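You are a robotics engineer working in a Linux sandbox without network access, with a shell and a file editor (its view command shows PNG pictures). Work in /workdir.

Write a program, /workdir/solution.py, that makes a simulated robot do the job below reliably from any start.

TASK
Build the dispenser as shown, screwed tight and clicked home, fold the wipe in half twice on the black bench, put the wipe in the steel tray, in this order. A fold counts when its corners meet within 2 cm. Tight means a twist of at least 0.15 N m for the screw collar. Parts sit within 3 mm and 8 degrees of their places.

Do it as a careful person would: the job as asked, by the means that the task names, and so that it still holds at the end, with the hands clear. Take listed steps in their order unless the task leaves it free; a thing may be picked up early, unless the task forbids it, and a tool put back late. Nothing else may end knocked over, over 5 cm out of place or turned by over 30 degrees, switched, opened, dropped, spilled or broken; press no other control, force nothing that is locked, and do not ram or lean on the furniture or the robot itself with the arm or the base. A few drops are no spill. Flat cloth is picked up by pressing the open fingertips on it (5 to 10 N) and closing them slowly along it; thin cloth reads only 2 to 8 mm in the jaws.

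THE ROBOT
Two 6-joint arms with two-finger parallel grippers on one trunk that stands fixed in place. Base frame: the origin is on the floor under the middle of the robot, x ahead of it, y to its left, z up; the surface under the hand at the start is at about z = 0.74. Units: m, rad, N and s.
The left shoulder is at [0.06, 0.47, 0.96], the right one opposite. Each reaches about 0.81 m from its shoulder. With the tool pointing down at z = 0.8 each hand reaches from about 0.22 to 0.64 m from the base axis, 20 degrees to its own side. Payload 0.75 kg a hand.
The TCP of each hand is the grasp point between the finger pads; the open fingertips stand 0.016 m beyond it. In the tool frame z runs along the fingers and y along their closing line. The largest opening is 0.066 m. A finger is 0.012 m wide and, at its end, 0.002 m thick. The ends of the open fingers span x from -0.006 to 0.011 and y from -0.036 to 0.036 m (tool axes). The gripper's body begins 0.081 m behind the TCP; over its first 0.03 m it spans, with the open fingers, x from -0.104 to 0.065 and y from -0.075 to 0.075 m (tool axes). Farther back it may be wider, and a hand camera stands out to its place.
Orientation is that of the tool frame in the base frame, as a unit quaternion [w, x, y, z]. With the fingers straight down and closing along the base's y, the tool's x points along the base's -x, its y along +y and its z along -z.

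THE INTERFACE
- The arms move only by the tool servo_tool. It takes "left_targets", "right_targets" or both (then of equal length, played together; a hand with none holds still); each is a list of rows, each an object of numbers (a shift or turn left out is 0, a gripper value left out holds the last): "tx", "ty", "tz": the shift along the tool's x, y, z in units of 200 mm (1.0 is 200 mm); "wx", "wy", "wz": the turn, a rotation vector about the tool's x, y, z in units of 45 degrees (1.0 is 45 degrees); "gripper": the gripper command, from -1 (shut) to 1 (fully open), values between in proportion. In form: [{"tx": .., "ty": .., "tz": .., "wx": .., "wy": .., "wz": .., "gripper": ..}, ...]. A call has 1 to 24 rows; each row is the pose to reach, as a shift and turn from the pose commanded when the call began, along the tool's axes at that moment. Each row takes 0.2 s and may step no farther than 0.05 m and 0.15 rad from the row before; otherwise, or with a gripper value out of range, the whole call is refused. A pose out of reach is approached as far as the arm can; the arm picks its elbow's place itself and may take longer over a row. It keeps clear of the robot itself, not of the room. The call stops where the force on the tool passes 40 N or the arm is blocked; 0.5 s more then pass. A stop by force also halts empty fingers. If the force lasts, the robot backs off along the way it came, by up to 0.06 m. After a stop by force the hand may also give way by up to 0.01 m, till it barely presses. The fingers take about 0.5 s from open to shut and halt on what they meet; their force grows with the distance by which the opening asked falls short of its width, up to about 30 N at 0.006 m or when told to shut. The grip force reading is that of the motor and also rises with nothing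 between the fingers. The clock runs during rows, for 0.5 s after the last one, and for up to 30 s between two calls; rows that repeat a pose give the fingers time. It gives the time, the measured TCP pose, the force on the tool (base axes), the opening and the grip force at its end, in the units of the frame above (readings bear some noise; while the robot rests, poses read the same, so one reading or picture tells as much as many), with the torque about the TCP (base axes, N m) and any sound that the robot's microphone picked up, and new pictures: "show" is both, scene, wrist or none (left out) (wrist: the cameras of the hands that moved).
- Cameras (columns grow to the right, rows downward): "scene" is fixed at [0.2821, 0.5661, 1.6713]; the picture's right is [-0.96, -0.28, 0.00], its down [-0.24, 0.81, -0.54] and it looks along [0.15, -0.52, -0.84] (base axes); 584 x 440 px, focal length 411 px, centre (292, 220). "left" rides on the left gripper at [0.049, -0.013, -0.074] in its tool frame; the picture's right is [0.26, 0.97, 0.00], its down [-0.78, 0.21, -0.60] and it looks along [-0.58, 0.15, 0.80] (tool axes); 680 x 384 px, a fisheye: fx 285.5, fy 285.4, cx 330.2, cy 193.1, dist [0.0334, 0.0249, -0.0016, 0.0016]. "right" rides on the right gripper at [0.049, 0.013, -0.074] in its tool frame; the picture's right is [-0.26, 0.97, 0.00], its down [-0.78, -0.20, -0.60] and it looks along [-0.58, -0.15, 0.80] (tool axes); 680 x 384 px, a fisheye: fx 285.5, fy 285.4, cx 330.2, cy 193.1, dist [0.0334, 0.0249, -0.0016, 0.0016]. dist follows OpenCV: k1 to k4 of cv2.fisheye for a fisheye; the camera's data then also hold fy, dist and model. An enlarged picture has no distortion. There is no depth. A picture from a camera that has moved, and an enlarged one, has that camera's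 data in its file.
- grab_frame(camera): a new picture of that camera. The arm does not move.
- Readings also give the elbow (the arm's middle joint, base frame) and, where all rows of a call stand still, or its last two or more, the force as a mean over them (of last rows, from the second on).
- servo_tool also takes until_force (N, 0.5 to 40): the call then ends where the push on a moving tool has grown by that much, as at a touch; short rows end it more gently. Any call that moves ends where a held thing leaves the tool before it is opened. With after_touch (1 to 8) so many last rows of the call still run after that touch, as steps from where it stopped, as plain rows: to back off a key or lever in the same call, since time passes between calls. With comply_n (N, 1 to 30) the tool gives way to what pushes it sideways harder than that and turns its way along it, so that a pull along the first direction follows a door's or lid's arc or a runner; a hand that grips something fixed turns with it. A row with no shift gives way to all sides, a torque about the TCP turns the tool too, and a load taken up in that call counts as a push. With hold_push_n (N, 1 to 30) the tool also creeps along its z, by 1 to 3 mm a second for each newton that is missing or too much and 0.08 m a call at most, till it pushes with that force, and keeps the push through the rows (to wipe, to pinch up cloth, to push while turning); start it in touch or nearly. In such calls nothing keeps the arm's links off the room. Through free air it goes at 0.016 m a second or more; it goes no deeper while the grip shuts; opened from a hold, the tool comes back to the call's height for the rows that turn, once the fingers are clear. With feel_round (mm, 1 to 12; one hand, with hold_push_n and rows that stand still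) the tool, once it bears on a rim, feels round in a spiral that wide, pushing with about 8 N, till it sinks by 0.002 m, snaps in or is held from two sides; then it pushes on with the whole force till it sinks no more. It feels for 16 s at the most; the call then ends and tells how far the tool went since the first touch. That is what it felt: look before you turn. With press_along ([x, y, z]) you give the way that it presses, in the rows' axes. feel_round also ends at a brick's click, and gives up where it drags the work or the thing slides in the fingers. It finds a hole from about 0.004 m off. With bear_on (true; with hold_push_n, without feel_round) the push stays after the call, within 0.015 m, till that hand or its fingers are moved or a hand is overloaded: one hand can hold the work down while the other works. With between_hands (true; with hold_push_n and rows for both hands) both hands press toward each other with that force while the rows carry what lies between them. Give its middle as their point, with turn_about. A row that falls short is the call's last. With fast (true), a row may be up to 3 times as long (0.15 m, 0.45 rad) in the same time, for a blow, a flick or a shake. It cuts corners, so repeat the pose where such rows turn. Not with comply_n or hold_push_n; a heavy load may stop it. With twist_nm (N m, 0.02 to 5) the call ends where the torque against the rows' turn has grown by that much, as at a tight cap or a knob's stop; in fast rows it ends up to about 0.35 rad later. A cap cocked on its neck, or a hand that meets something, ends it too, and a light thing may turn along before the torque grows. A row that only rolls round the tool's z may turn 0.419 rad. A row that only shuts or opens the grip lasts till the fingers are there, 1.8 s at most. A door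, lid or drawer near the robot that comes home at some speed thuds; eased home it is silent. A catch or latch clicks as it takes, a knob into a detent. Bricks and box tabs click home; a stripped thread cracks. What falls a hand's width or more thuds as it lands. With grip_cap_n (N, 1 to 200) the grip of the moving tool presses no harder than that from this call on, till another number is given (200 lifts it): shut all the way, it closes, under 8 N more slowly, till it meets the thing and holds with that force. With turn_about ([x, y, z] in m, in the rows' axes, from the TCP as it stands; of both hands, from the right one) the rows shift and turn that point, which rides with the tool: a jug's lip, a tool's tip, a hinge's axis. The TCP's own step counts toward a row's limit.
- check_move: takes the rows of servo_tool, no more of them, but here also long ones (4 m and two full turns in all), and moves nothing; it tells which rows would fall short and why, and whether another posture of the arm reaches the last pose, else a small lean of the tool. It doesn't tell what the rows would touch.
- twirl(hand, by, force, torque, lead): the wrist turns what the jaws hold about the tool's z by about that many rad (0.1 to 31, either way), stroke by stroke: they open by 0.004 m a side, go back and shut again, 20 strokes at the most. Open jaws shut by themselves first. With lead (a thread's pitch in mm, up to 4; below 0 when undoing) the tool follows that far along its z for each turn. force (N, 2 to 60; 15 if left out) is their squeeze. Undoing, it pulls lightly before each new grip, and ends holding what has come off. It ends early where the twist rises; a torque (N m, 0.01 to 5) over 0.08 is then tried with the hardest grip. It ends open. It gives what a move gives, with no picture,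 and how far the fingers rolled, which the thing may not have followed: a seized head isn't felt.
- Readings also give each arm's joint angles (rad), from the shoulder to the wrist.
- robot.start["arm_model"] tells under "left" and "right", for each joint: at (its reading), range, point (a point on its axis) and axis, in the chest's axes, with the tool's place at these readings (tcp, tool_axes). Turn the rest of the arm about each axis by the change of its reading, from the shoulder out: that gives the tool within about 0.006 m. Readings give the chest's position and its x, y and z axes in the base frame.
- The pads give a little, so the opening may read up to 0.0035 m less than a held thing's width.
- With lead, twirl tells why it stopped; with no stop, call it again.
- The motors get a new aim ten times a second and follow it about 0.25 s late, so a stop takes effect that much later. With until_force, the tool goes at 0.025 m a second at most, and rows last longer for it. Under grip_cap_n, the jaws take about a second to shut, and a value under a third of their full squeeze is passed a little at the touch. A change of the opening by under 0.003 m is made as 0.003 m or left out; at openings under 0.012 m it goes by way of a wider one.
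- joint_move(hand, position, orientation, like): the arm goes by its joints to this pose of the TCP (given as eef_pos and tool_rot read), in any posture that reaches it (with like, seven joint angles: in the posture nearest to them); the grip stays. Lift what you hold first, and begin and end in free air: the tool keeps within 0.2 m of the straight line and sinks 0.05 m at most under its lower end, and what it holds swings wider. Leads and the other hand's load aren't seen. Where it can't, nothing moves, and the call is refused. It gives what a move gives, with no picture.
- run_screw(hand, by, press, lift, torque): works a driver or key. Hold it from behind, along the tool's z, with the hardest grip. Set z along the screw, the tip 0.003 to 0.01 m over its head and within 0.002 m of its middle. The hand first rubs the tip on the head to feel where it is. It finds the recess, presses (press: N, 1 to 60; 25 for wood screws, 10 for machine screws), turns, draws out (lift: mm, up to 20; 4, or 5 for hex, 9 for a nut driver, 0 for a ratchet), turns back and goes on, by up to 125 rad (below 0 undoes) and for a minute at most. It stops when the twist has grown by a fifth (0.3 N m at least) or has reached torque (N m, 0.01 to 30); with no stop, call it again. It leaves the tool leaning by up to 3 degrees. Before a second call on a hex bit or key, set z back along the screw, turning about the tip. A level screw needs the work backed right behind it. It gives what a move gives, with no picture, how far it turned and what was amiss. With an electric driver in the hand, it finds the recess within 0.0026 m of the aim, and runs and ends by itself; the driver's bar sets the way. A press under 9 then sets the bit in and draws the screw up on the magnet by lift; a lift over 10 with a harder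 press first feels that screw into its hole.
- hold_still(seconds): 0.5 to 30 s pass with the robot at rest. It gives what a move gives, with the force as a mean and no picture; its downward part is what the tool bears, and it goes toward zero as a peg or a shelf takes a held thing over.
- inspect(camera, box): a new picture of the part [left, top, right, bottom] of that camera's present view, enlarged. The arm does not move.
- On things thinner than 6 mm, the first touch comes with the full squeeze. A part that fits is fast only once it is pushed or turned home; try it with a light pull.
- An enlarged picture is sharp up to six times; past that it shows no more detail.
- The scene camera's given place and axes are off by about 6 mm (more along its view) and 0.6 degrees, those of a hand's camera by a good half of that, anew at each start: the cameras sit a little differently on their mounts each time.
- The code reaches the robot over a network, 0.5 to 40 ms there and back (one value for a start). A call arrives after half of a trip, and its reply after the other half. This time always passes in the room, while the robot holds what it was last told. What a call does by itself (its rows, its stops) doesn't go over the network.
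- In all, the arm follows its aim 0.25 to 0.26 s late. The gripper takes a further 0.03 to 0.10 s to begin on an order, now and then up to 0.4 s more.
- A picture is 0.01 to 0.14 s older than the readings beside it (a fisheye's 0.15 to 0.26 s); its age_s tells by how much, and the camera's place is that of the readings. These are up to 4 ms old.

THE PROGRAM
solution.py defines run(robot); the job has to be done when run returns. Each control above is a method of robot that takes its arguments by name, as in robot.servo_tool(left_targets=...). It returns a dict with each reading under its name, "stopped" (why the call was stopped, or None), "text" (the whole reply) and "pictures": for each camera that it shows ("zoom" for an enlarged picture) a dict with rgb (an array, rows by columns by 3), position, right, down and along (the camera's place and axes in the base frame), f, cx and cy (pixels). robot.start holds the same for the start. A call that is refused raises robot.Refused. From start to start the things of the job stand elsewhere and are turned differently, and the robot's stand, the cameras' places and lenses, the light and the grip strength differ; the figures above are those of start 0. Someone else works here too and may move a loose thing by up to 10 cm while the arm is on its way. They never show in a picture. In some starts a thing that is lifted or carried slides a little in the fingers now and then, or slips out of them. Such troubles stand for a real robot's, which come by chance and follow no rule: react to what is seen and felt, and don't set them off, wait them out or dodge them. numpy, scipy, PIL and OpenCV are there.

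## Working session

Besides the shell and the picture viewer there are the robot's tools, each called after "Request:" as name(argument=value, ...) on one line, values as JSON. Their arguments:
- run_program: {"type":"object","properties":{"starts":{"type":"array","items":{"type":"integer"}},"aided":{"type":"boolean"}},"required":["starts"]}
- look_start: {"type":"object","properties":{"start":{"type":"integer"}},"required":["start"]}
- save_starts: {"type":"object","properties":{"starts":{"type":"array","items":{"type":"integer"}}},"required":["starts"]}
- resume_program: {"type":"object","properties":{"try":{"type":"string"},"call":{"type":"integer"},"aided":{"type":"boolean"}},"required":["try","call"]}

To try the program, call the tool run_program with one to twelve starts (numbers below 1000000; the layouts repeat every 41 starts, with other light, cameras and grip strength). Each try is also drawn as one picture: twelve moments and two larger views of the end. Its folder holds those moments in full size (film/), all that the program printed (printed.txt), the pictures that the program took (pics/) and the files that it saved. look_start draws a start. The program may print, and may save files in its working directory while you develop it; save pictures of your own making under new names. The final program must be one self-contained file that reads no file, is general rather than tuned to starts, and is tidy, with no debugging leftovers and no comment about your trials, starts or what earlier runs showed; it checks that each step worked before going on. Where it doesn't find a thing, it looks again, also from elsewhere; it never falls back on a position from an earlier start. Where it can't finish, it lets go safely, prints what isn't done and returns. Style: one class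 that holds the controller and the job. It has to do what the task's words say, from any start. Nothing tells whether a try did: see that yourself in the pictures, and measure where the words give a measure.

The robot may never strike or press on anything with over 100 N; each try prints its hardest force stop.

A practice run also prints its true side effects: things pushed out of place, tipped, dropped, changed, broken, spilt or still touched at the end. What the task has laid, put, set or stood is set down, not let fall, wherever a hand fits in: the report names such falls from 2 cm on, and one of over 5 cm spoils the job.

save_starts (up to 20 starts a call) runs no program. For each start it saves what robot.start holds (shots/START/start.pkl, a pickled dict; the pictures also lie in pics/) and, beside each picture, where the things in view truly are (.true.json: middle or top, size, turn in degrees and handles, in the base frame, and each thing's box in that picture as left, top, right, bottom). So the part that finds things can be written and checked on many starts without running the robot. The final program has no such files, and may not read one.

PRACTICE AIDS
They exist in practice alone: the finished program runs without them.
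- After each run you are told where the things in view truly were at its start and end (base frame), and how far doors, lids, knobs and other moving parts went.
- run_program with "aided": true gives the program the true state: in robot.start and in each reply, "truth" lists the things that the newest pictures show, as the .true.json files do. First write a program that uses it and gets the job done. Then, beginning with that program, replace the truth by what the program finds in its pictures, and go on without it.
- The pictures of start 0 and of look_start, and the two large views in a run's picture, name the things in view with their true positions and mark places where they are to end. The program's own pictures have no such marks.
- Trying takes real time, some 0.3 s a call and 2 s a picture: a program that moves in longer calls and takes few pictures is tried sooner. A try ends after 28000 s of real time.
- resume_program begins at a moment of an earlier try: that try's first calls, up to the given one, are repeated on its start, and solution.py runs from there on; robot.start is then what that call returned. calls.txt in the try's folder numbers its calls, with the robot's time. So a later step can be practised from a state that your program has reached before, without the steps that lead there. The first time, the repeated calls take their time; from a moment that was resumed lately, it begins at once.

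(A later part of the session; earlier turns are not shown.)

```bash
cd /workdir && sed -n 1,270p src/60_build.py
```

```text
    # ------------------------------------------------------------------ close looks

    def hiders(self, arm, name, tool):
        """What may hide a thing from the hand at this pose; the parts on which it is stacked don't."""
        middle = apply(self.places[name].pose, self.places[name].form.middle)
        gaps = {other: middle - apply(place.pose, place.form.middle) for other, place in self.places.items()}
        below = [other for other, gap in gaps.items() if norm(gap[:2]) < 0.012 and gap[2] > 0 and other != 'nest']
        return self.others(name, *below) + ([(arm.held.form, tool @ arm.held.pose)] if arm.held else [])

    def sight(self, arm, name, reach=0.012):
        """Take an enlarged look at a thing; gives its pose as seen from here, or None if it isn't at its place."""
        place = self.places[name]
        view = self.look(arm, apply(place.pose, place.form.corners))
        others = self.hiders(arm, name, self.tool(arm))
        start = self.search(view, place.form, [place.pose], reach, others)
        spread = np.minimum(np.hypot(place.spread, [0, 0, 0.001, 0.003, 0.003, 0]), [0.01] * 3 + [0.1] * 3)
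        fit = self.fit([view], place.form, place.pose, spread, start, others=others)
        self.trace('sight ' + name, view, place.form, fit, place.pose, others)  # dev
        if fit.support < 0.45:
            return None
        seen = inverse(view.pose) @ fit.pose
        if norm(offset(place.pose, fit.pose, place.form.middle)[:3]) > 0.004:
            place = self.renew_place(name, fit.pose)
        self.note_sighting(view, place, fit.pose, 0.1 * fit.firmness, 0.1 * fit.pull)
        self.recalibrate([view], (6, 3))
        return view.pose @ seen

    def renew_place(self, name, T=None):
        """A thing has been stirred or moved, so that earlier sightings no longer tell where it is."""
        place = self.places[name]
        T = place.pose if T is None else T
        return self.set_place(name, shifted(T, Z * (place.guess - T)[2, 3]), place.form, place.spread)

    def viewpoint(self, arm, name, poses):
        """The tool pose from which most of a thing is seen from near by, past the fingers and what they hold."""
        place, cloud = self.places[name], self.obstacles()

        def merit(T):
            views = [self.imagine(arm, shifted(T, 0.004 * heading(side))) for side in (0, 2.1, 4.2)]
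            others = self.hiders(arm, name, T)
            count = min(len(self.edges(view, place.form, place.pose, others, count=40).points) for view in views)
            return (np.log(count + 1) - 3 * norm(apply(place.pose, place.form.middle) - T[:3, 3])
                    - 200 * max(0, 0.010 - self.clearance(arm, T, arm.width, cloud, arm.held))
                    - 10 * max(0, self.strain(arm, T) - 0.9))

        return max(poses, key=merit)

    def visit(self, arm, name, rotation):
        """Go and look at a thing, with the tool's axes as given."""
        place = self.places[name]
        top = apply(place.pose, place.form.middle)
        top[2] = apply(place.pose, place.form.corners)[:, 2].max()
        spots = [(x, y, z) for z in (0.045, 0.08, 0.12) for y in (-0.004, -0.035) for x in (0.002, 0.022)]
        if arm.width < OPENING - 0.004:
            self.jaws(arm, OPENING)
        self.travel(arm, self.viewpoint(arm, name, [pose(top - rotation @ spot, rotation) for spot in spots]))
        return self.sight(arm, name)

    def check_held(self, arm):
        """Measure how the part sits in the fingers; tells whether it could be made out."""
        held = arm.held
        view = self.look(arm, apply(self.tool(arm) @ held.pose, held.form.corners))
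        tool = self.tool(arm, view.q)
        guess, pivot = tool @ held.pose, apply(tool, PAD)
        best = Record(support=0.45, pose=None)
        for spin in (0, -0.1, 0.1, -0.2, 0.2, -0.3, 0.3) if held.form.sides > 1 else (0,):
            for tilt in (0, -0.2, 0.2, -0.4, 0.4):
                if best.support < 0.8:
                    spun = turned(guess, guess[:3, 2] * spin)
                    tries = [turned(spun, tool[:3, 1] * (tilt + more), pivot) for more in (0, -0.07, 0.07)]
                    start = self.search(view, held.form, tries, 0.01)
                    fit = self.fit([view], held.form, guess, (0.004, 0.002, 0.004, 0.05, 0.15, 0.1), start, tool[:3, :3])
                    best = max(best, fit, key=lambda each: each.support)
        self.trace('held ' + held.name, view, held.form, fit if best.pose is None else best, guess)  # dev
        if best.pose is not None:
            held.pose = inverse(tool) @ best.pose
        return best.pose is not None

    # ------------------------------------------------------------------ things gone astray

    def lose(self, name, reason, last=None):
        """Give up a thing's place and with it the present attempt."""
        place = self.places.pop(name, None)
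        self.missing[name] = place.pose[:3, 3] if last is None else last
        raise Mishap(f'the {name} {reason}')

    def check_grip(self, arm, reply):
        """End the attempt if the held part has left the fingers."""
        if arm.held and (arm.width < arm.held.span - 0.004 or 'left the tool' in str(reply['stopped'])):
            name, last = arm.held.name, self.tool(arm)[:3, 3]
            self.probe(name, 'slipped')  # dev
            self.let_go(arm, arm.held.opening)
            self.lose(name, 'slipped out of the fingers', last)

    def find(self, name):
        """Look for a thing round the spot where it was last, then over all that side of the bench."""
        arm, views = self.left, []
        if name in self.missing:
            way = (self.missing[name] - arm.shoulder)[:2]
            spot = arm.shoulder[:2] + unit(way) * np.clip(norm(way) - 0.02, 0.3, 0.54)
            lean = np.clip((norm(way) - 0.42) * 2.2, 0.1, 0.6)
            views = self.tour(arm, [(*spot + 0.05 * side * heading(azimuth(way) + np.pi / 2)[:2], 0.9,
                                     azimuth(way) + 0.8 * side, lean, azimuth(way)) for side in (-1, 0, 1)])
            if self.locate(name, views, (self.missing[name], 0.14)):
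                return
        if not self.locate(name, views + self.tour(arm, STATIONS['left']), PARTS_AREA):
            raise Mishap(f'the {name} is nowhere to be seen')

    def persist(self, step, *arguments, attempts=6):
        """Try a step till it works."""
        for attempt in range(1, attempts + 1):
            try:
                return step(*arguments)
            except Mishap as mishap:
                self.note('MISHAP', mishap)  # dev
                if attempt == attempts:
                    raise Unfinished(mishap) from None
                print(f'Trying again: {mishap}.')

    # ------------------------------------------------------------------ handling parts

    def rise(self, arm, height):
        self.move(arm, shifted(self.tool(arm), Z * height), speed=0.015, free=False)

    def lower(self, arm, goal, heights):
        """Sink through these heights over a pose; gives the height reached, or that at which the hand is held up."""
        for height in heights:
            self.move(arm, shifted(goal, Z * height), speed=0.006, free=False, steady=True)
            reached = offset(goal, self.tool(arm), PAD)[2]
            self.note('lower', height, offset(goal, self.tool(arm), PAD)[:3], arm.force[2])  # dev
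            if reached > height + 0.005:
                break
        return reached

    def pick(self, arm, name, plan):
        """Take a part off the bench by the planned grasp."""
        source, point = self.places[name].pose, plan.point
        self.note('plan', name, plan.cost, plan.pitch, self.joints(arm, plan.start), self.joints(arm, plan.end))  # dev
        seen = self.visit(arm, name, plan.start[:3, :3])
        if seen is None:
            self.lose(name, 'has been moved')
        shift = offset(source, seen, point)[:3]
        if norm(shift) > 0.007:
            raise Mishap(f'the {name} has been moved')
        goal = self.off_bench(shifted(turned(plan.start, swing(source[:3, 2], seen[:3, 2]), apply(source, point)), shift),
                              plan.opening)
        self.travel(arm, shifted(goal, Z * 0.028), plan.opening)
        if self.lower(arm, goal, (0.012, 0)) < 0.005:
            self.settle(arm, goal, PAD, 0.0018)
            self.jaws(arm, 0, grip_cap_n=200)
        self.note('gripped', arm.width, offset(goal, self.tool(arm), PAD))  # dev
        if abs(arm.width - plan.span) > 0.0035:
            self.let_go(arm, plan.opening)
            self.lose(name, 'was not between the fingers')
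        arm.held = Record(name=name, form=self.places.pop(name).form, pose=inverse(self.tool(arm)) @ seen,
                          span=plan.span, opening=plan.opening, source=goal)
        arm.held.pose[1, 3] -= apply(arm.held.pose, point)[1]
        self.rise(arm, 0.03 + STEPS[name].clear * (seen[2, 3] > BENCH + 0.06))

    def let_go(self, arm, opening):
        """Stop pushing, open the jaws and draw the hand clear."""
        arm.held = None
        self.ease(arm)
        self.jaws(arm, opening)
        self.rise(arm, 0.035)

    def free_spots(self, arm, name):
        """The three roomiest spots, within easy reach, on or just beside the part of the bench where the parts stood."""
        grid = np.mgrid[0.25:0.7:0.02, -0.1:0.7:0.02].reshape(2, -1).T
        outside = np.maximum((np.c_[grid, np.ones(len(grid))] @ self.ground.T).max(1) + 0.01, 0)
        cloud = np.vstack([self.obstacles(name), resample(self.outlines[0], 0.02)[0]])
        room = np.minimum(np.minimum(cKDTree(cloud[:, :2]).query(grid)[0], grid[:, 0] - self.front_edge()), 0.12)
        merit = room - 0.25 * np.abs(norm(grid - arm.shoulder[:2]) - 0.42) - 0.2 * outside - (outside > 0.07)
        spots = []
        for _ in range(3):
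            spots.append(np.r_[grid[merit.argmax()], BENCH])
            merit -= norm(grid - spots[-1][:2]) < 0.08
        return spots

    def front_edge(self):
        return self.places['nest'].pose[0, 3] - NEST_SETBACK

    def resting_poses(self, name, spot, yaws):
        """Poses in which a part lies on a spot of the bench, with room round it."""
        form, near = FORMS[name], cKDTree(self.obstacles(name)[:, :2])
        centred = shifted(form.rest, -apply(form.rest, form.middle) * [1, 1, 0])
        poses = [pose(spot, turn(Z * yaw)) @ centred @ pose(rotation=turn(Z * roll))
                 for yaw in yaws for roll in ((0, np.pi) if name == 'pump' else (0,))]
        return [T for T in poses if near.query(apply(T, form.skin)[:, :2])[0].min() > 0.02]

    def set_down(self, arm, goal):
        """Put the held part on the bench with the tool at about this pose."""
        held = arm.held
        self.travel(arm, shifted(goal, Z * 0.03))
        self.check_held(arm)
        goal = shifted(goal, Z * (BENCH - apply(goal @ held.pose, held.form.corners)[:, 2].min()))
        self.lower(arm, self.off_bench(goal, arm.width), (0.01, -0.001))
        part = self.tool(arm) @ held.pose
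        self.let_go(arm, held.opening)
        yaw = azimuth(part[:, 2 if held.name == 'pump' else 0])
        self.set_place(held.name, pose([*part[:2, 3], BENCH], turn(Z * yaw)) @ held.form.rest)

    def put_aside(self, arm):
        """Set the held part down where there is room."""
        held, cloud = arm.held, self.obstacles()
        poses = [target @ inverse(held.pose) for spot in self.free_spots(arm, held.name)
                 for target in self.resting_poses(held.name, spot, np.arange(12) * np.pi / 6)] + [held.source]
        costs = [min(self.effort(arm, self.off_bench(T, held.opening), held.opening, cloud, 0.04), 50)
                 + norm((T - held.source)[:3, 3]) + 20 * self.near_wipe(T[:3, 3]) for T in poses]
        self.set_down(arm, poses[np.argmin(costs)])

    def shift_part(self, arm, name, limit):
        """Move a part to where it is easier to take, if the grasp then costs less than the limit; tells whether it has."""
        yaws = np.arange(12) * np.pi / 6
        stops = [self.resting_poses(name, spot, group) for spot in self.free_spots(arm, name)
                 for group in (yaws[:, None] if name == 'pump' else [yaws])]
        onward = [(plan.cost, targets) for targets in stops if targets and (plan := self.plan_fitting(arm, name, targets[0]))]
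        limit = min([limit] + [cost + 0.6 for cost, _ in onward])
        targets = [target for cost, group in onward if cost < limit for target in group]
        plans = [self.plan_transfer(arm, name, grip, self.places[name].pose, targets, 0.04, 0) for grip in GRIPS[name]]
        plan = min(filter(None, plans), key=lambda plan: plan.cost + 20 * norm(plan.point), default=None)
        if plan:
            self.pick(arm, name, plan)
            self.set_down(arm, plan.end)
        return plan is not None

    # ------------------------------------------------------------------ the dispenser

    def level(self, name):
        """Height of a part's origin when it has been put in its place."""
        if name == 'nest':
            return BENCH
        step = STEPS['pump' if name == 'stem' else name]
        return self.level(step.onto) + step.seat

    def seats(self, name):
        """The poses in which a part may end."""
        nest = self.places['nest'].pose
        turns = azimuth(nest[:, 0]) + np.linspace(0, 2 * np.pi, 4 if name == 'bottle' else 24, endpoint=False)
        return [pose([*nest[:2, 3], self.level(name)], turn(Z * angle)) for angle in turns]

    def plan_fitting(self, arm, name, source=None):
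        source = self.places[name].pose if source is None else source
        return self.plan_transfer(arm, name, GRIPS[name][0], source, self.seats(name), STEPS[name].clear + 0.016, 1.5)

    def awkward_parts(self, arm):
        """The parts that will be hard or impossible to get at when their turn has come, each with its cost."""
        present, costs = dict(self.places), {}
        for name in STEPS:
            plan = self.plan_fitting(arm, name)
            costs[name] = plan.cost if plan else np.inf
            self.set_place(name, self.seats(name)[0])
        self.places = present
        return {name: cost for name, cost in costs.items() if cost > AWKWARD}

    def uncover(self, name):
        """If the wipe touches a part, slide it away, so that the fingers don't catch it."""
        outline, skin = self.outlines[0], apply(self.places[name].pose, FORMS[name].skin)
        if any(self.near_wipe(point, 0.003) for point in skin):
            self.find_tray(name)
            results = [outline + 0.06 * heading(way) for way in np.arange(12) * np.pi / 6]
            plan = cheapest(*[self.plan_slide(outline, result, 60 - 200 * norm(result.mean(0) - skin.mean(0)), 100)
                              for result in results])
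            self.note('UNCOVER', name, plan.cost, getattr(plan, 'result', None))  # dev
            if plan.cost < np.inf:
                self.slide(plan.routes)
                self.outlines = [plan.result]
            self.park(self.right)
```

```bash
cd /workdir && sed -n 270,504p src/60_build.py
```

```text
    def lay_out(self):
        """Make sure of all the parts, and fetch forward those that the dispenser would stand in the way of."""
        for name in ('nest', *STEPS):
            if name not in self.places:
                self.find(name)
        for name in STEPS:
            self.uncover(name)
        for _ in STEPS:
            if not any(self.shift_part(self.left, name, cost - 2) for name, cost in self.awkward_parts(self.left).items()):
                break

    def tool_for(self, arm, rotation, origin, yaw=None):
        """The tool pose, with axes near these, that holds the part upright at this place."""
        part = rotation @ arm.held.pose[:3, :3]
        part = turn(swing(part[:, 2], Z)) @ part
        if yaw is not None:
            part = turn(Z * wrap(yaw - azimuth(part[:, 0]), np.pi / 2)) @ part
        return pose(origin, part) @ inverse(arm.held.pose)

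    def line_up(self, arm, rotation):
        """Look at the work and at the held part from close by; gives the tool pose that seats the part, or None."""
        name = arm.held.name
        step, place = STEPS[name], self.places[STEPS[name].onto]
        yaw = azimuth(place.pose[:, 0]) if name == 'bottle' else None
        above = self.tool_for(arm, rotation, place.pose[:3, 3] + Z * (step.seat + step.clear + 0.016), yaw)
        asides = [Z * 0] + [far * heading(side) for far in (0.018, 0.032, 0.05) for side in np.arange(8) * np.pi / 4]
        self.travel(arm, self.viewpoint(arm, step.onto, [shifted(above, aside) for aside in asides]))
        base = self.sight(arm, step.onto, 0.008)
        base = place.pose if base is None else base
        if not self.check_held(arm):
            return None
        top = apply(base, Z * place.form.corners[:, 2].max())
        return self.tool_for(arm, rotation, np.r_[top[:2], base[2, 3] + step.seat], yaw)

    def enter(self, arm, goal):
        """Ease the held part past the edge on which it may catch; tells whether it has got past."""
        step = STEPS[arm.held.name]
        nose = apply(arm.held.pose, Z * arm.held.form.corners[:, 2].min())
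        slant = self.slant(arm, apply(goal, nose) + Z * step.rim)
        ready = shifted(goal, Z * step.rim - slant * 0.004)
        self.move(arm, ready, speed=0.008, relax=True)
        self.settle(arm, ready, nose, step.play / 3)
        self.before = offset(ready, self.tool(arm), nose)[:3]  # dev
        for _ in range(3):
            depth = step.rim - offset(goal, self.tool(arm), nose)[2]
            if depth < 0.004:
                self.nudge(arm, nose, slant * max(0.0045 - depth, 0.003))
        depth = step.rim - offset(goal, self.tool(arm), nose)[2]
        self.after = offset(shifted(goal, Z * step.rim + slant * depth), self.tool(arm), nose)[:3], depth  # dev
        self.note('entered', depth * 1000, self.before + slant * self.before[2], self.after[0], arm.force[2])  # dev
        if depth < 0.001 or not step.floor:
            return depth > 0.0025
        rim, seen = (goal @ arm.held.pose)[2, 3] + step.rim, self.check_held(arm)
        part = self.tool(arm) @ arm.held.pose
        return seen and part[2, 3] + 0.025 * norm(part[:2, 2]) < rim - 0.0015

    def insert(self, arm, rotation):
        """Bring the held part down onto its seat, lifting it and lining it up anew if it catches."""
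        name = arm.held.name
        step = STEPS[name]
        for attempt in range(20):
            goal = self.line_up(arm, turn(Z * 0.13 * np.sin(2 * attempt)) @ rotation)
            if goal is None:
                break
            goal = shifted(goal, heading(2.4 * attempt) * 0.00065 * np.sqrt(max(0, attempt - 1)))
            above = shifted(goal, Z * (step.clear + 0.014))
            self.travel(arm, above)
            if self.enter(arm, goal) and self.lower(arm, goal, np.arange(-0.002, step.rim - 0.008, 0.015)[::-1]) < 0.0045:
                return goal
            self.probe(name, 'caught')  # dev
            self.move(arm, above, speed=0.008, free=False)
            self.stir()
        self.put_aside(arm)
        raise Mishap(f'the {name} would not go on')

    def stir(self):
        """The bottle is loose in the nest: after a touch, all that is built may stand a little differently."""
        for name in self.built:
            self.renew_place('stem' if name == 'pump' else name)

    def push_home(self, arm, name, goal):
        """Press a push fit till it snaps: first in the grip, then with the fingertips on its middle."""
        held, rotation = arm.held, goal[:3, :3]
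        for force in (10, 17):
            if 'snap' not in self.sounds:
                self.press(arm, held.pose[:3, 3], force)
                self.note('press', force, offset(goal, self.tool(arm), PAD), arm.force)  # dev
                self.probe(name, 'pressed')  # dev
        top = apply(self.tool(arm) @ held.pose, Z * STEPS[name].floor)
        self.let_go(arm, held.opening)
        if 'snap' not in self.sounds:
            self.jaws(arm, 0)
            touch = pose(top - rotation @ TIP, rotation)
            self.move(arm, shifted(touch, Z * 0.012), speed=0.01, relax=True)
            self.settle(arm, shifted(touch, Z * 0.012), TIP, 0.001)
            self.lower(arm, touch, (0.003, -0.003))
            for force in (18, 25, 31):
                if 'snap' not in self.sounds:
                    self.press(arm, TIP, force)
                    self.note('press top', force, offset(touch, self.tool(arm), TIP), arm.force)  # dev
                    self.probe(name, 'pressed')  # dev
            self.ease(arm)
            self.rise(arm, 0.03)

    def fit_part(self, name):
        """Put the next part in its place and see that it is there."""
        arm, step = self.left, STEPS[name]
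        for needed in (step.onto, name):
            if needed not in self.places:
                self.find(needed)
        for last_chance in (False, True):
            plan = self.plan_fitting(arm, name)
            if last_chance or (plan and plan.cost < AWKWARD) or not self.shift_part(arm, name, plan.cost - 2 if plan else np.inf):
                break
        if not plan:
            self.lose(name, "can't be reached where it is")
        self.pick(arm, name, plan)
        self.sounds = ''
        goal = self.insert(arm, plan.end[:3, :3])
        part = self.tool(arm) @ arm.held.pose
        if step.floor:
            self.push_home(arm, name, goal)
        else:
            self.let_go(arm, plan.opening)
        self.stir()
        height = self.level(name)
        self.set_place(name, pose([*part[:2, 3], height], turn(Z * azimuth(part[:, 0]))), spread=(1, 1, 0.004, 0.05, 0.05, 1))
        seen = self.check_fitted(arm, name)
        self.probe(name, 'done')  # dev
        if step.floor:
            if 'snap' not in self.sounds:
                raise Mishap(f'the {name} has not snapped home')
        elif seen is None:
            self.lose(name, 'has not stayed in its place')
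        elif seen[2, 3] > height + 0.005 or seen[2, 2] < np.cos(0.13):
            raise Mishap(f'the {name} is not right down')
        part = self.places.pop(name).pose
        self.set_place('stem' if name == 'pump' else name, pose([*part[:2, 3], height], turn(Z * azimuth(part[:, 0]))),
                       spread=(1, 1, 0.002 if name == 'collar' else 0.0005, 0.006, 0.006, 1))
        self.built.append(name)

    def check_fitted(self, arm, name):
        """Look at a part that has been put in its place, from other sides too if it doesn't show; gives its pose or None."""
        way, roll = (self.places[name].pose[:3, 3] - arm.shoulder)[:2], np.clip(arm.q[5], -2.3, 2.3)
        for back in (0, 0.7, 1.4):
            yaw, lean = azimuth(way) - roll + back * np.sign(roll), np.clip((norm(way) - 0.42) * 2.4, -0.3, 0.6)
            seen = self.visit(arm, name, downward(yaw, lean, azimuth(way)))
            if seen is not None:
                break
        return seen

    def plan_stroke(self, arm):
        """A stroke round the collar, as long as the arm has room for and one call can watch: its angle and first tool axes."""
        centre, cloud = self.places['collar'].pose[:3, 3] + Z * 0.0055, self.obstacles('collar', 'bottle')
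        first, best = azimuth(centre - arm.shoulder) + 2.7, (0.0, None)
        for pitch in (0, 0.2, 0.35, 0.5, 0.65):
            rotations = [turn(Z * (first - 0.1 * i)) @ downward(0, pitch) for i in range(55)]
            poses = [pose(centre - R @ HUB, R) for R in rotations]
            usable = [max(self.strain(arm, T), self.strain(arm, shifted(T, Z * 0.03)) - 0.2) < 0.75
                      and self.clearance(arm, T, OPENING, cloud) > 0.004 for T in poses]
            for run, in ndimage.find_objects(ndimage.label(usable)[0]):
                steps = min(run.stop - run.start - 1, 23)
                if 0.1 * steps > 1.3 * best[0]:
                    best = (0.1 * steps, rotations[(run.start + run.stop - 1 - steps) // 2])
        if best[0] < 0.3:
            raise Unfinished('the arm has no room to turn the collar')
        return best

    def on_collar(self, arm, centre):
        """Tells whether the jaws are shut across the middle of the collar."""
        stray = norm((apply(self.tool(arm), HUB) - centre)[:2])
        return abs(arm.width - GRIPS['collar'][0][1]) < 0.004 and stray < 0.007

    def tighten(self, arm, centre):
        """Twist the collar with the hardest grip; tells whether it withstands far more than it has to."""
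        self.jaws(arm, 0, grip_cap_n=200)
        for _ in range(6):
            self.press(arm, HUB, 3, twist=0.55)
            self.note('tighten', apply(self.tool(arm), HUB) - centre, arm.width, arm.force, arm.torque[2])  # dev
            if arm.torque[2] > 0.42 or not self.on_collar(arm, centre):
                break
        return arm.torque[2] > 0.42

    def stroke(self, arm, angle, rotation):
        """Turn the collar on with a light grip and, where it stops, tighten it; tells whether it is tight."""
        seen = self.visit(arm, 'collar', rotation)
        seen = self.check_fitted(arm, 'collar') if seen is None else seen
        if seen is None:
            raise Mishap('the collar is not to be seen on the bottle')
        centre = seen[:3, 3] + Z * 0.0055
        goal = pose(centre - rotation @ HUB, rotation)
        self.travel(arm, shifted(goal, Z * 0.025))
        self.move(arm, goal, 0.056, speed=0.01, relax=True)
        self.settle(arm, goal, HUB, 0.001)
        self.jaws(arm, 0, grip_cap_n=16)
        if not self.on_collar(arm, centre):
            self.let_go(arm, 0.056)
            raise Mishap('the collar was not between the fingers')
        start, load = self.tool(arm), self.loading(arm, HUB, force=3)
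        angles = np.linspace(0, angle, round(angle / 0.1) + 1)[1:]
        path = [self.joints(arm, shifted(turned(goal, -Z * a, centre), -Z * LEAD * a)) + load for a in angles]
        reply = self.drive([(arm, path, None)], free=False, steady=rotation[2, 2] < -0.999, twist_nm=0.18)
        done = -turn_vector(self.tool(arm)[:3, :3] @ start[:3, :3].T)[2]
        self.note('turn', angle, rotation[2, 2], done, offset(goal, self.tool(arm), HUB)[:3], arm.force, arm.torque[2], reply['stopped'])  # dev
        self.probe('collar', 'turn')  # dev
        tight = bool(reply['stopped']) and self.on_collar(arm, centre) and self.tighten(arm, centre)
        self.let_go(arm, 0.056)
        place = self.places['collar']
        place.guess[2, 3] = max(place.guess[2, 3] - LEAD * done, self.level('pump') + COLLAR_HOME)
        self.stir()
        return tight

    def screw_collar(self):
        """Screw the collar down stroke by stroke, and see that it is tight only once it is right down."""
        arm = self.left
        angle, rotation = self.plan_stroke(arm)
        if not any(self.stroke(arm, angle, rotation) for _ in range(int(16 / angle) + 2)):
            raise Mishap('the collar does not get tight')
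        seen = self.check_fitted(arm, 'collar')
        self.probe('collar', 'screwed')  # dev
        if seen is None or seen[2, 3] > self.level('pump') + COLLAR_HOME + 0.0035:
            raise Mishap('the collar has jammed before it was down')

    def build_dispenser(self):
        self.persist(self.lay_out)
        for name in STEPS:
            self.persist(self.fit_part, name)
            if name == 'collar':
                self.persist(self.screw_collar, attempts=3)
            self.save(name)  # dev

    def note(self, *words): pass  # dev
    def trace(self, *words): pass  # dev
    def probe(self, *words): pass  # dev
```

Request:
run_program(starts=[20,23,25,27,31,32,33,34,35,36,37,38], aided=true)

```text
start 20: the program ran to its end; ended at 1186 s after 715 calls; force stops 1, the hardest at 40 N; side effects: none; picture: runs/043_start20/film.png
truly, at the start (base frame, m): dispenser bottle middle [0.466, 0.384, 0.783], turned 20.0 degrees; dispenser pump middle [0.54, 0.303, 0.752], turned -65.0 degrees; travel lock sleeve middle [0.464, 0.068, 0.752], turned 76.0 degrees; screw collar middle [0.461, 0.177, 0.747], turned 30.0 degrees; pump dish middle [0.416, 0.297, 0.75], turned 110.0 degrees; dust cover middle [0.671, 0.152, 0.747], turned 17.0 degrees; wipe middle [0.565, -0.144, 0.74], its own corners [[0.402, 0.007, 0.741], [0.414, -0.295, 0.741], [0.718, -0.289, 0.741], [0.706, 0.013, 0.741]], 100% lying open; black bench top [0.702, -0.1, 0.74], turned -90.0 degrees; tray top [0.56, -0.435, 0.744], turned -90.0 degrees; pump stand middle [0.685, 0.29, 0.779], turned -90.0 degrees
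truly, at the end (base frame, m): dispenser bottle middle [0.565, 0.144, 0.787], turned -90.0 degrees; travel lock sleeve middle [0.564, 0.143, 0.848], turned 75.0 degrees; screw collar middle [0.565, 0.144, 0.828], turned 56.0 degrees; dust cover middle [0.564, 0.144, 0.885], turned 41.0 degrees; wipe middle [0.548, -0.439, 0.749], its own corners [[0.609, -0.359, 0.746], [0.6, -0.357, 0.749], [0.593, -0.353, 0.753], [0.602, -0.356, 0.745]], 26% lying open; black bench top [0.702, -0.1, 0.74], turned -90.0 degrees; tray top [0.56, -0.435, 0.744], turned -90.0 degrees; steel tray middle [0.56, -0.435, 0.751], turned -90.0 degrees; pump stand middle [0.685, 0.29, 0.779], turned -90.0 degrees
Done: look over the bench.
Done: build the dispenser.
Done: fold the wipe twice.
Done: put the wipe in the tray.

start 23: the program ran to its end; ended at 1132 s after 665 calls; force stops 0; side effects: none; picture: runs/043_start23/film.png
truly, at the start (base frame, m): dispenser bottle middle [0.668, 0.289, 0.783], turned -155.0 degrees; dispenser pump middle [0.33, 0.31, 0.752], turned 164.0 degrees; travel lock sleeve middle [0.496, 0.09, 0.752], turned 34.0 degrees; screw collar middle [0.319, 0.201, 0.747], turned 113.0 degrees; pump dish middle [0.349, 0.116, 0.75], turned 159.0 degrees; dust cover middle [0.406, 0.333, 0.747], turned -179.0 degrees; wipe middle [0.43, -0.197, 0.74], its own corners [[0.265, -0.048, 0.741], [0.282, -0.35, 0.741], [0.585, -0.34, 0.741], [0.569, -0.037, 0.741]], 100% lying open; black bench top [0.552, -0.15, 0.74], turned -90.0 degrees; tray top [0.41, -0.485, 0.744], turned -90.0 degrees; pump stand middle [0.535, 0.24, 0.779], turned -90.0 degrees; dispenser leaflet middle [0.711, -0.034, 0.873], turned -97.0 degrees
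truly, at the end (base frame, m): travel lock sleeve middle [0.413, 0.096, 0.848], turned 33.0 degrees; screw collar middle [0.414, 0.095, 0.828], turned 132.0 degrees; dust cover middle [0.413, 0.096, 0.885], turned 153.0 degrees; wipe middle [0.402, -0.5, 0.75], its own corners [[0.461, -0.419, 0.747], [0.481, -0.448, 0.752], [0.455, -0.409, 0.748], [0.453, -0.406, 0.745]], 28% lying open; black bench top [0.552, -0.15, 0.74], turned -90.0 degrees; tray top [0.41, -0.485, 0.744], turned -90.0 degrees; steel tray middle [0.41, -0.485, 0.751], turned -90.0 degrees; pump stand middle [0.535, 0.24, 0.779], turned -90.0 degrees
Done: look over the bench.
Done: build the dispenser.
Done: fold the wipe twice.
Done: put the wipe in the tray.

start 25: the program ran to its end; ended at 1104 s after 688 calls; force stops 0; side effects: none; picture: runs/043_start25/film.png
truly, at the start (base frame, m): dispenser bottle middle [0.488, 0.254, 0.783], turned 80.0 degrees; dispenser pump middle [0.377, 0.314, 0.752], turned -43.0 degrees; travel lock sleeve middle [0.656, 0.404, 0.752], turned 176.0 degrees; screw collar middle [0.487, 0.396, 0.747], turned -94.0 degrees; pump dish middle [0.319, 0.156, 0.75], turned -49.0 degrees; dust cover middle [0.632, 0.137, 0.747], turned -117.0 degrees; wipe middle [0.44, -0.123, 0.74], its own corners [[0.261, 0.008, 0.741], [0.308, -0.291, 0.741], [0.609, -0.249, 0.741], [0.562, 0.05, 0.741]], 100% lying open; black bench top [0.602, -0.1, 0.74], turned -90.0 degrees; tray top [0.46, -0.435, 0.744], turned -90.0 degrees; pump stand middle [0.585, 0.29, 0.779], turned -90.0 degrees; steel tray middle [0.46, -0.435, 0.751], turned -90.0 degrees
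truly, at the end (base frame, m): dispenser bottle middle [0.465, 0.18, 0.79], turned -90.0 degrees; travel lock sleeve middle [0.46, 0.243, 0.774], turned -159.0 degrees; screw collar middle [0.462, 0.22, 0.78], turned 165.0 degrees; pump dish middle [0.458, 0.265, 0.77], turned 19.0 degrees; dust cover middle [0.457, 0.275, 0.767], turned 176.0 degrees; wipe middle [0.463, -0.442, 0.749], its own corners [[0.523, -0.375, 0.745], [0.541, -0.354, 0.75], [0.534, -0.358, 0.752], [0.52, -0.383, 0.745]], 28% lying open; black bench top [0.602, -0.1, 0.74], turned -90.0 degrees; tray top [0.46, -0.435, 0.744], turned -90.0 degrees; steel tray middle [0.46, -0.435, 0.751], turned -90.0 degrees; pump stand middle [0.585, 0.29, 0.779], turned -90.0 degrees
Done: look over the bench.
Done: build the dispenser.
Done: fold the wipe twice.
Done: put the wipe in the tray.

start 27: the program ran to its end; ended at 1045 s after 645 calls; force stops 0; side effects: none; picture: runs/043_start27/film.png
truly, at the start (base frame, m): dispenser bottle middle [0.608, 0.285, 0.783], turned -85.0 degrees; dispenser pump middle [0.554, 0.532, 0.752], turned 72.0 degrees; travel lock sleeve middle [0.481, 0.445, 0.752], turned 51.0 degrees; screw collar middle [0.746, 0.455, 0.747], turned -53.0 degrees; pump dish middle [0.408, 0.4, 0.75], turned 107.0 degrees; dust cover middle [0.649, 0.139, 0.747], turned -102.0 degrees; wipe middle [0.529, -0.046, 0.741], its own corners [[0.356, 0.093, 0.741], [0.39, -0.207, 0.741], [0.692, -0.18, 0.741], [0.656, 0.116, 0.758]], 100% lying open; black bench top [0.602, 0.0, 0.74], turned -90.0 degrees; tray top [0.46, -0.335, 0.744], turned -90.0 degrees; pump stand middle [0.585, 0.39, 0.779], turned -90.0 degrees
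truly, at the end (base frame, m): dispenser bottle middle [0.466, 0.245, 0.787], turned -90.0 degrees; dispenser pump middle [0.466, 0.245, 0.814], turned -21.0 degrees; travel lock sleeve middle [0.466, 0.245, 0.848], turned 26.0 degrees; screw collar middle [0.466, 0.245, 0.828], turned -133.0 degrees; pump dish middle [0.466, 0.245, 0.874], turned 90.0 degrees; dust cover middle [0.466, 0.245, 0.885], turned -142.0 degrees; wipe middle [0.446, -0.35, 0.749], its own corners [[0.499, -0.262, 0.748], [0.497, -0.264, 0.749], [0.484, -0.262, 0.752], [0.497, -0.259, 0.745]], 25% lying open; tray top [0.459, -0.337, 0.744], turned -89.0 degrees; steel tray middle [0.459, -0.337, 0.751], turned -89.0 degrees; pump stand middle [0.585, 0.39, 0.779], turned -90.0 degrees
Done: look over the bench.
Trying again: the collar has been moved.
Done: build the dispenser.
Done: fold the wipe twice.
Done: put the wipe in the tray.

start 31: the program ran to its end; ended at 1147 s after 663 calls; force stops 0; side effects: none; picture: runs/043_start31/film.png
truly, at the start (base frame, m): dispenser bottle middle [0.543, 0.405, 0.783], turned 23.0 degrees; dispenser pump middle [0.325, 0.091, 0.752], turned 68.0 degrees; travel lock sleeve middle [0.542, 0.069, 0.752], turned 51.0 degrees; screw collar middle [0.316, 0.378, 0.747], turned -123.0 degrees; pump dish middle [0.389, 0.248, 0.75], turned -128.0 degrees; dust cover middle [0.421, 0.385, 0.747], turned -155.0 degrees; wipe middle [0.526, -0.12, 0.74], its own corners [[0.357, 0.024, 0.741], [0.381, -0.277, 0.741], [0.685, -0.259, 0.741], [0.661, 0.043, 0.741]], 100% lying open; black bench top [0.602, -0.1, 0.74], turned -90.0 degrees; tray top [0.46, -0.435, 0.744], turned -90.0 degrees; pump stand middle [0.585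, 0.29, 0.779], turned -90.0 degrees
truly, at the end (base frame, m): dispenser bottle middle [0.465, 0.146, 0.787], turned -1.0 degrees; travel lock sleeve middle [0.465, 0.146, 0.848], turned 156.0 degrees; screw collar middle [0.465, 0.146, 0.828], turned -176.0 degrees; dust cover middle [0.465, 0.146, 0.885], turned 173.0 degrees; wipe middle [0.455, -0.442, 0.749], its own corners [[0.518, -0.357, 0.754], [0.517, -0.362, 0.76], [0.51, -0.374, 0.754], [0.519, -0.365, 0.745]], 25% lying open; black bench top [0.602, -0.1, 0.74], turned -90.0 degrees; tray top [0.46, -0.435, 0.744], turned -90.0 degrees; steel tray middle [0.46, -0.435, 0.751], turned -90.0 degrees; pump stand middle [0.585, 0.29, 0.779], turned -90.0 degrees
Done: look over the bench.
Done: build the dispenser.
Done: fold the wipe twice.
Done: put the wipe in the tray.

start 32: the program ran to its end; ended at 924 s after 529 calls; force stops 0; side effects: none; picture: runs/043_start32/film.png
truly, at the start (base frame, m): dispenser bottle middle [0.522, 0.394, 0.783], turned -2.0 degrees; dispenser pump middle [0.41, 0.231, 0.752], turned 154.0 degrees; travel lock sleeve middle [0.534, 0.209, 0.752], turned 167.0 degrees; screw collar middle [0.316, 0.224, 0.747], turned -137.0 degrees; pump dish middle [0.379, 0.102, 0.75], turned -126.0 degrees; dust cover middle [0.639, 0.142, 0.747], turned 63.0 degrees; wipe middle [0.477, -0.141, 0.74], its own corners [[0.329, 0.024, 0.741], [0.313, -0.278, 0.741], [0.616, -0.3, 0.741], [0.632, 0.003, 0.741]], 100% lying open; black bench top [0.602, -0.1, 0.74], turned -90.0 degrees; tray top [0.46, -0.435, 0.744], turned -90.0 degrees; pump stand middle [0.585, 0.29, 0.779], turned -90.0 degrees
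truly, at the end (base frame, m): dispenser bottle middle [0.464, 0.146, 0.787], turned 0.0 degrees; travel lock sleeve middle [0.464, 0.146, 0.848], turned 165.0 degrees; screw collar middle [0.464, 0.146, 0.828], turned -135.0 degrees; wipe middle [0.454, -0.439, 0.75], its own corners [[0.512, -0.357, 0.751], [0.496, -0.357, 0.763], [0.494, -0.366, 0.772], [0.51, -0.355, 0.745]], 25% lying open; tray top [0.46, -0.435, 0.744], turned -90.0 degrees; steel tray middle [0.46, -0.435, 0.751], turned -90.0 degrees; pump stand middle [0.585, 0.29, 0.779], turned -90.0 degrees
Done: look over the bench.
Done: build the dispenser.
Done: fold the wipe twice.
Done: put the wipe in the tray.

start 33: the program ran to its end; ended at 1012 s after 591 calls; force stops 0; side effects: none; picture: runs/043_start33/film.png
truly, at the start (base frame, m): dispenser bottle middle [0.369, 0.28, 0.783], turned -87.0 degrees; dispenser pump middle [0.416, 0.148, 0.752], turned 171.0 degrees; travel lock sleeve middle [0.493, 0.384, 0.752], turned -147.0 degrees; screw collar middle [0.523, 0.291, 0.747], turned 135.0 degrees; pump dish middle [0.598, 0.173, 0.75], turned 124.0 degrees; dust cover middle [0.684, 0.205, 0.747], turned -16.0 degrees; wipe middle [0.47, -0.084, 0.74], its own corners [[0.309, 0.069, 0.741], [0.317, -0.233, 0.741], [0.621, -0.231, 0.741], [0.613, 0.071, 0.741]], 100% lying open; black bench top [0.652, -0.05, 0.74], turned -90.0 degrees; tray top [0.51, -0.385, 0.744], turned -90.0 degrees; pump stand middle [0.635, 0.34, 0.779], turned -90.0 degrees
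truly, at the end (base frame, m): dispenser bottle middle [0.516, 0.196, 0.787], turned -90.0 degrees; dispenser pump middle [0.516, 0.196, 0.814], turned 112.0 degrees; travel lock sleeve middle [0.516, 0.196, 0.848], turned 164.0 degrees; screw collar middle [0.516, 0.196, 0.828], turned 129.0 degrees; pump dish middle [0.516, 0.196, 0.874], turned 35.0 degrees; dust cover middle [0.516, 0.196, 0.885], turned -77.0 degrees; wipe middle [0.497, -0.382, 0.75], its own corners [[0.54, -0.29, 0.752], [0.544, -0.295, 0.756], [0.54, -0.295, 0.756], [0.544, -0.292, 0.745]], 25% lying open; black bench top [0.652, -0.05, 0.74], turned -90.0 degrees; tray top [0.51, -0.385, 0.744], turned -90.0 degrees; steel tray middle [0.51, -0.385, 0.751], turned -90.0 degrees; pump stand middle [0.635, 0.34, 0.779], turned -90.0 degrees
Done: look over the bench.
Done: build the dispenser.
Done: fold the wipe twice.
Done: put the wipe in the tray.

start 34: the program ran to its end; ended at 1087 s after 707 calls; force stops 0; side effects: none; picture: runs/043_start34/film.png
truly, at the start (base frame, m): dispenser bottle middle [0.436, 0.404, 0.783], turned 17.0 degrees; dispenser pump middle [0.592, 0.281, 0.752], turned -14.0 degrees; travel lock sleeve middle [0.527, 0.198, 0.752], turned 92.0 degrees; screw collar middle [0.686, 0.282, 0.747], turned -108.0 degrees; pump dish middle [0.344, 0.512, 0.75], turned 63.0 degrees; dust cover middle [0.315, 0.262, 0.747], turned 36.0 degrees; wipe middle [0.459, 0.006, 0.74], its own corners [[0.299, 0.16, 0.741], [0.305, -0.142, 0.741], [0.609, -0.142, 0.741], [0.603, 0.16, 0.741]], 100% lying open; black bench top [0.602, 0.05, 0.74], turned -90.0 degrees; tray top [0.46, -0.285, 0.744], turned -90.0 degrees; pump stand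 middle [0.585, 0.44, 0.779], turned -90.0 degrees; steel tray middle [0.46, -0.285, 0.751], turned -90.0 degrees; dispenser leaflet middle [0.827, 0.189, 0.873], turned -89.0 degrees
truly, at the end (base frame, m): dispenser bottle middle [0.466, 0.295, 0.787], turned 0.0 degrees; travel lock sleeve middle [0.466, 0.295, 0.848], turned 99.0 degrees; screw collar middle [0.466, 0.295, 0.828], turned 161.0 degrees; dust cover middle [0.467, 0.294, 0.885], turned 50.0 degrees; wipe middle [0.465, -0.29, 0.749], its own corners [[0.414, -0.198, 0.755], [0.429, -0.197, 0.753], [0.42, -0.209, 0.753], [0.42, -0.201, 0.745]], 25% lying open; black bench top [0.602, 0.05, 0.74], turned -90.0 degrees; tray top [0.46, -0.285, 0.744], turned -90.0 degrees; pump stand middle [0.585, 0.44, 0.779], turned -90.0 degrees; steel tray middle [0.46, -0.285, 0.751], turned -90.0 degrees
Done: look over the bench.
Done: build the dispenser.
Done: fold the wipe twice.
Done: put the wipe in the tray.

start 35: the program ran to its end; ended at 1112 s after 694 calls; force stops 0; side effects: none; picture: runs/043_start35/film.png
truly, at the start (base frame, m): dispenser bottle middle [0.557, 0.283, 0.783], turned -22.0 degrees; dispenser pump middle [0.412, 0.367, 0.752], turned -38.0 degrees; travel lock sleeve middle [0.385, 0.516, 0.752], turned 54.0 degrees; screw collar middle [0.34, 0.342, 0.747], turned 141.0 degrees; pump dish middle [0.274, 0.251, 0.75], turned -98.0 degrees; dust cover middle [0.325, 0.535, 0.747], turned -178.0 degrees; wipe middle [0.431, 0.08, 0.741], its own corners [[0.281, 0.229, 0.761], [0.274, -0.064, 0.741], [0.577, -0.071, 0.741], [0.578, 0.231, 0.741]], 100% lying open; black bench top [0.552, 0.05, 0.74], turned -90.0 degrees; tray top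 [0.41, -0.285, 0.744], turned -90.0 degrees; pump stand middle [0.535, 0.44, 0.779], turned -90.0 degrees; steel tray middle [0.41, -0.285, 0.751], turned -90.0 degrees; dispenser leaflet middle [0.772, 0.283, 0.873], turned -87.0 degrees
truly, at the end (base frame, m): dispenser bottle middle [0.416, 0.295, 0.787], turned -1.0 degrees; screw collar middle [0.416, 0.295, 0.828], turned 123.0 degrees; dust cover middle [0.415, 0.294, 0.885], turned 178.0 degrees; wipe middle [0.397, -0.291, 0.75], its own corners [[0.448, -0.198, 0.748], [0.433, -0.205, 0.752], [0.429, -0.201, 0.754], [0.444, -0.194, 0.746]], 26% lying open; black bench top [0.552, 0.05, 0.74], turned -90.0 degrees; tray top [0.41, -0.285, 0.744], turned -90.0 degrees; pump stand middle [0.535, 0.44, 0.779], turned -90.0 degrees; steel tray middle [0.41, -0.285, 0.751], turned -90.0 degrees
Done: look over the bench.
Done: build the dispenser.
Done: fold the wipe twice.
Done: put the wipe in the tray.

start 36: the program ran to its end; ended at 1097 s after 675 calls; force stops 0; side effects: none; picture: runs/043_start36/film.png
truly, at the start (base frame, m): dispenser bottle middle [0.685, 0.401, 0.783], turned 86.0 degrees; dispenser pump middle [0.633, 0.209, 0.752], turned 175.0 degrees; travel lock sleeve middle [0.517, 0.163, 0.752], turned -85.0 degrees; screw collar middle [0.324, 0.329, 0.747], turned 10.0 degrees; pump dish middle [0.294, 0.4, 0.75], turned -177.0 degrees; dust cover middle [0.403, 0.492, 0.747], turned 85.0 degrees; wipe middle [0.522, -0.019, 0.74], its own corners [[0.368, 0.141, 0.741], [0.363, -0.162, 0.741], [0.667, -0.173, 0.741], [0.672, 0.13, 0.741]], 100% lying open; black bench top [0.602, 0.0, 0.74], turned -90.0 degrees; tray top [0.46, -0.335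, 0.744], turned -90.0 degrees; pump stand middle [0.585, 0.39, 0.779], turned -90.0 degrees; steel tray middle [0.46, -0.335, 0.751], turned -90.0 degrees
truly, at the end (base frame, m): dispenser bottle middle [0.466, 0.245, 0.787], turned 90.0 degrees; travel lock sleeve middle [0.465, 0.246, 0.848], turned -77.0 degrees; screw collar middle [0.466, 0.245, 0.828], turned -43.0 degrees; dust cover middle [0.465, 0.246, 0.885], turned 58.0 degrees; wipe middle [0.456, -0.348, 0.75], its own corners [[0.515, -0.267, 0.747], [0.52, -0.267, 0.754], [0.514, -0.266, 0.758], [0.512, -0.267, 0.745]], 25% lying open; black bench top [0.602, 0.0, 0.74], turned -90.0 degrees; tray top [0.46, -0.335, 0.744], turned -90.0 degrees; steel tray middle [0.46, -0.335, 0.751], turned -90.0 degrees; pump stand middle [0.585, 0.39, 0.779], turned -90.0 degrees
Done: look over the bench.
Trying again: the bottle has been moved.
Done: build the dispenser.
Done: fold the wipe twice.
Done: put the wipe in the tray.

start 37: the program ran to its end; ended at 1603 s after 1098 calls; force stops 0; side effects: none; picture: runs/043_start37/film.png
truly, at the start (base frame, m): dispenser bottle middle [0.427, 0.562, 0.783], turned -83.0 degrees; dispenser pump middle [0.699, 0.394, 0.752], turned -73.0 degrees; travel lock sleeve middle [0.387, 0.408, 0.752], turned -142.0 degrees; screw collar middle [0.554, 0.349, 0.747], turned 132.0 degrees; pump dish middle [0.317, 0.339, 0.75], turned 79.0 degrees; dust cover middle [0.552, 0.23, 0.747], turned 55.0 degrees; wipe middle [0.498, 0.018, 0.74], its own corners [[0.343, 0.177, 0.741], [0.339, -0.125, 0.741], [0.643, -0.135, 0.741], [0.645, 0.167, 0.741]], 100% lying open; black bench top [0.602, 0.05, 0.74], turned -90.0 degrees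; tray top [0.46, -0.285, 0.744], turned -90.0 degrees; steel tray middle [0.46, -0.285, 0.751], turned -90.0 degrees; pump stand middle [0.585, 0.44, 0.779], turned -90.0 degrees; dispenser leaflet middle [0.75, 0.11, 0.873], turned -83.0 degrees
truly, at the end (base frame, m): dispenser bottle middle [0.466, 0.294, 0.787], turned -90.0 degrees; travel lock sleeve middle [0.467, 0.295, 0.848], turned -139.0 degrees; screw collar middle [0.466, 0.294, 0.828], turned 102.0 degrees; pump dish middle [0.466, 0.294, 0.874], turned 76.0 degrees; dust cover middle [0.466, 0.294, 0.885], turned 66.0 degrees; wipe middle [0.462, -0.296, 0.748], its own corners [[0.413, -0.208, 0.748], [0.426, -0.209, 0.751], [0.396, -0.213, 0.747], [0.402, -0.21, 0.745]], 28% lying open; black bench top [0.602, 0.05, 0.74], turned -90.0 degrees; steel tray middle [0.46, -0.285, 0.751], turned -90.0 degrees; pump stand middle [0.585, 0.44, 0.779], turned -90.0 degrees
Done: look over the bench.
Trying again: the cover would not go on.
Done: build the dispenser.
Done: fold the wipe twice.
Done: put the wipe in the tray.

start 38: the program ran to its end; ended at 949 s after 578 calls; force stops 0; side effects: none; picture: runs/043_start38/film.png
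truly, at the start (base frame, m): dispenser bottle middle [0.63, 0.553, 0.783], turned -65.0 degrees; dispenser pump middle [0.478, 0.409, 0.752], turned 9.0 degrees; travel lock sleeve middle [0.551, 0.253, 0.752], turned 129.0 degrees; screw collar middle [0.369, 0.472, 0.747], turned -147.0 degrees; pump dish middle [0.29, 0.284, 0.75], turned 66.0 degrees; dust cover middle [0.561, 0.342, 0.747], turned 66.0 degrees; wipe middle [0.385, 0.004, 0.74], its own corners [[0.227, 0.16, 0.741], [0.23, -0.143, 0.741], [0.534, -0.146, 0.741], [0.531, 0.157, 0.741]], 100% lying open; black bench top [0.552, 0.05, 0.74], turned -90.0 degrees; tray top [0.41, -0.285, 0.744], turned -90.0 degrees; steel tray middle [0.41, -0.285, 0.751], turned -90.0 degrees; sintered filter middle [0.29, 1.085, 0.746], turned -86.0 degrees; plug-in silencer middle [0.5, 0.962, 0.766], turned -90.0 degrees; suction cup middle [0.5, 1.006, 0.768], turned -90.0 degrees
truly, at the end (base frame, m): dispenser bottle middle [0.414, 0.295, 0.787], turned -90.0 degrees; travel lock sleeve middle [0.414, 0.296, 0.848], turned 124.0 degrees; screw collar middle [0.414, 0.295, 0.828], turned -176.0 degrees; dust cover middle [0.414, 0.296, 0.885], turned 42.0 degrees; wipe middle [0.403, -0.292, 0.75], its own corners [[0.457, -0.209, 0.746], [0.445, -0.227, 0.748], [0.456, -0.205, 0.754], [0.454, -0.209, 0.745]], 26% lying open; black bench top [0.552, 0.05, 0.74], turned -90.0 degrees; tray top [0.41, -0.285, 0.744], turned -90.0 degrees; pump stand middle [0.535, 0.44, 0.779], turned -90.0 degrees; steel tray middle [0.41, -0.285, 0.751], turned -90.0 degrees
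Done: look over the bench.
Trying again: the cover has been moved.
Done: build the dispenser.
Done: fold the wipe twice.
Done: put the wipe in the tray.
```

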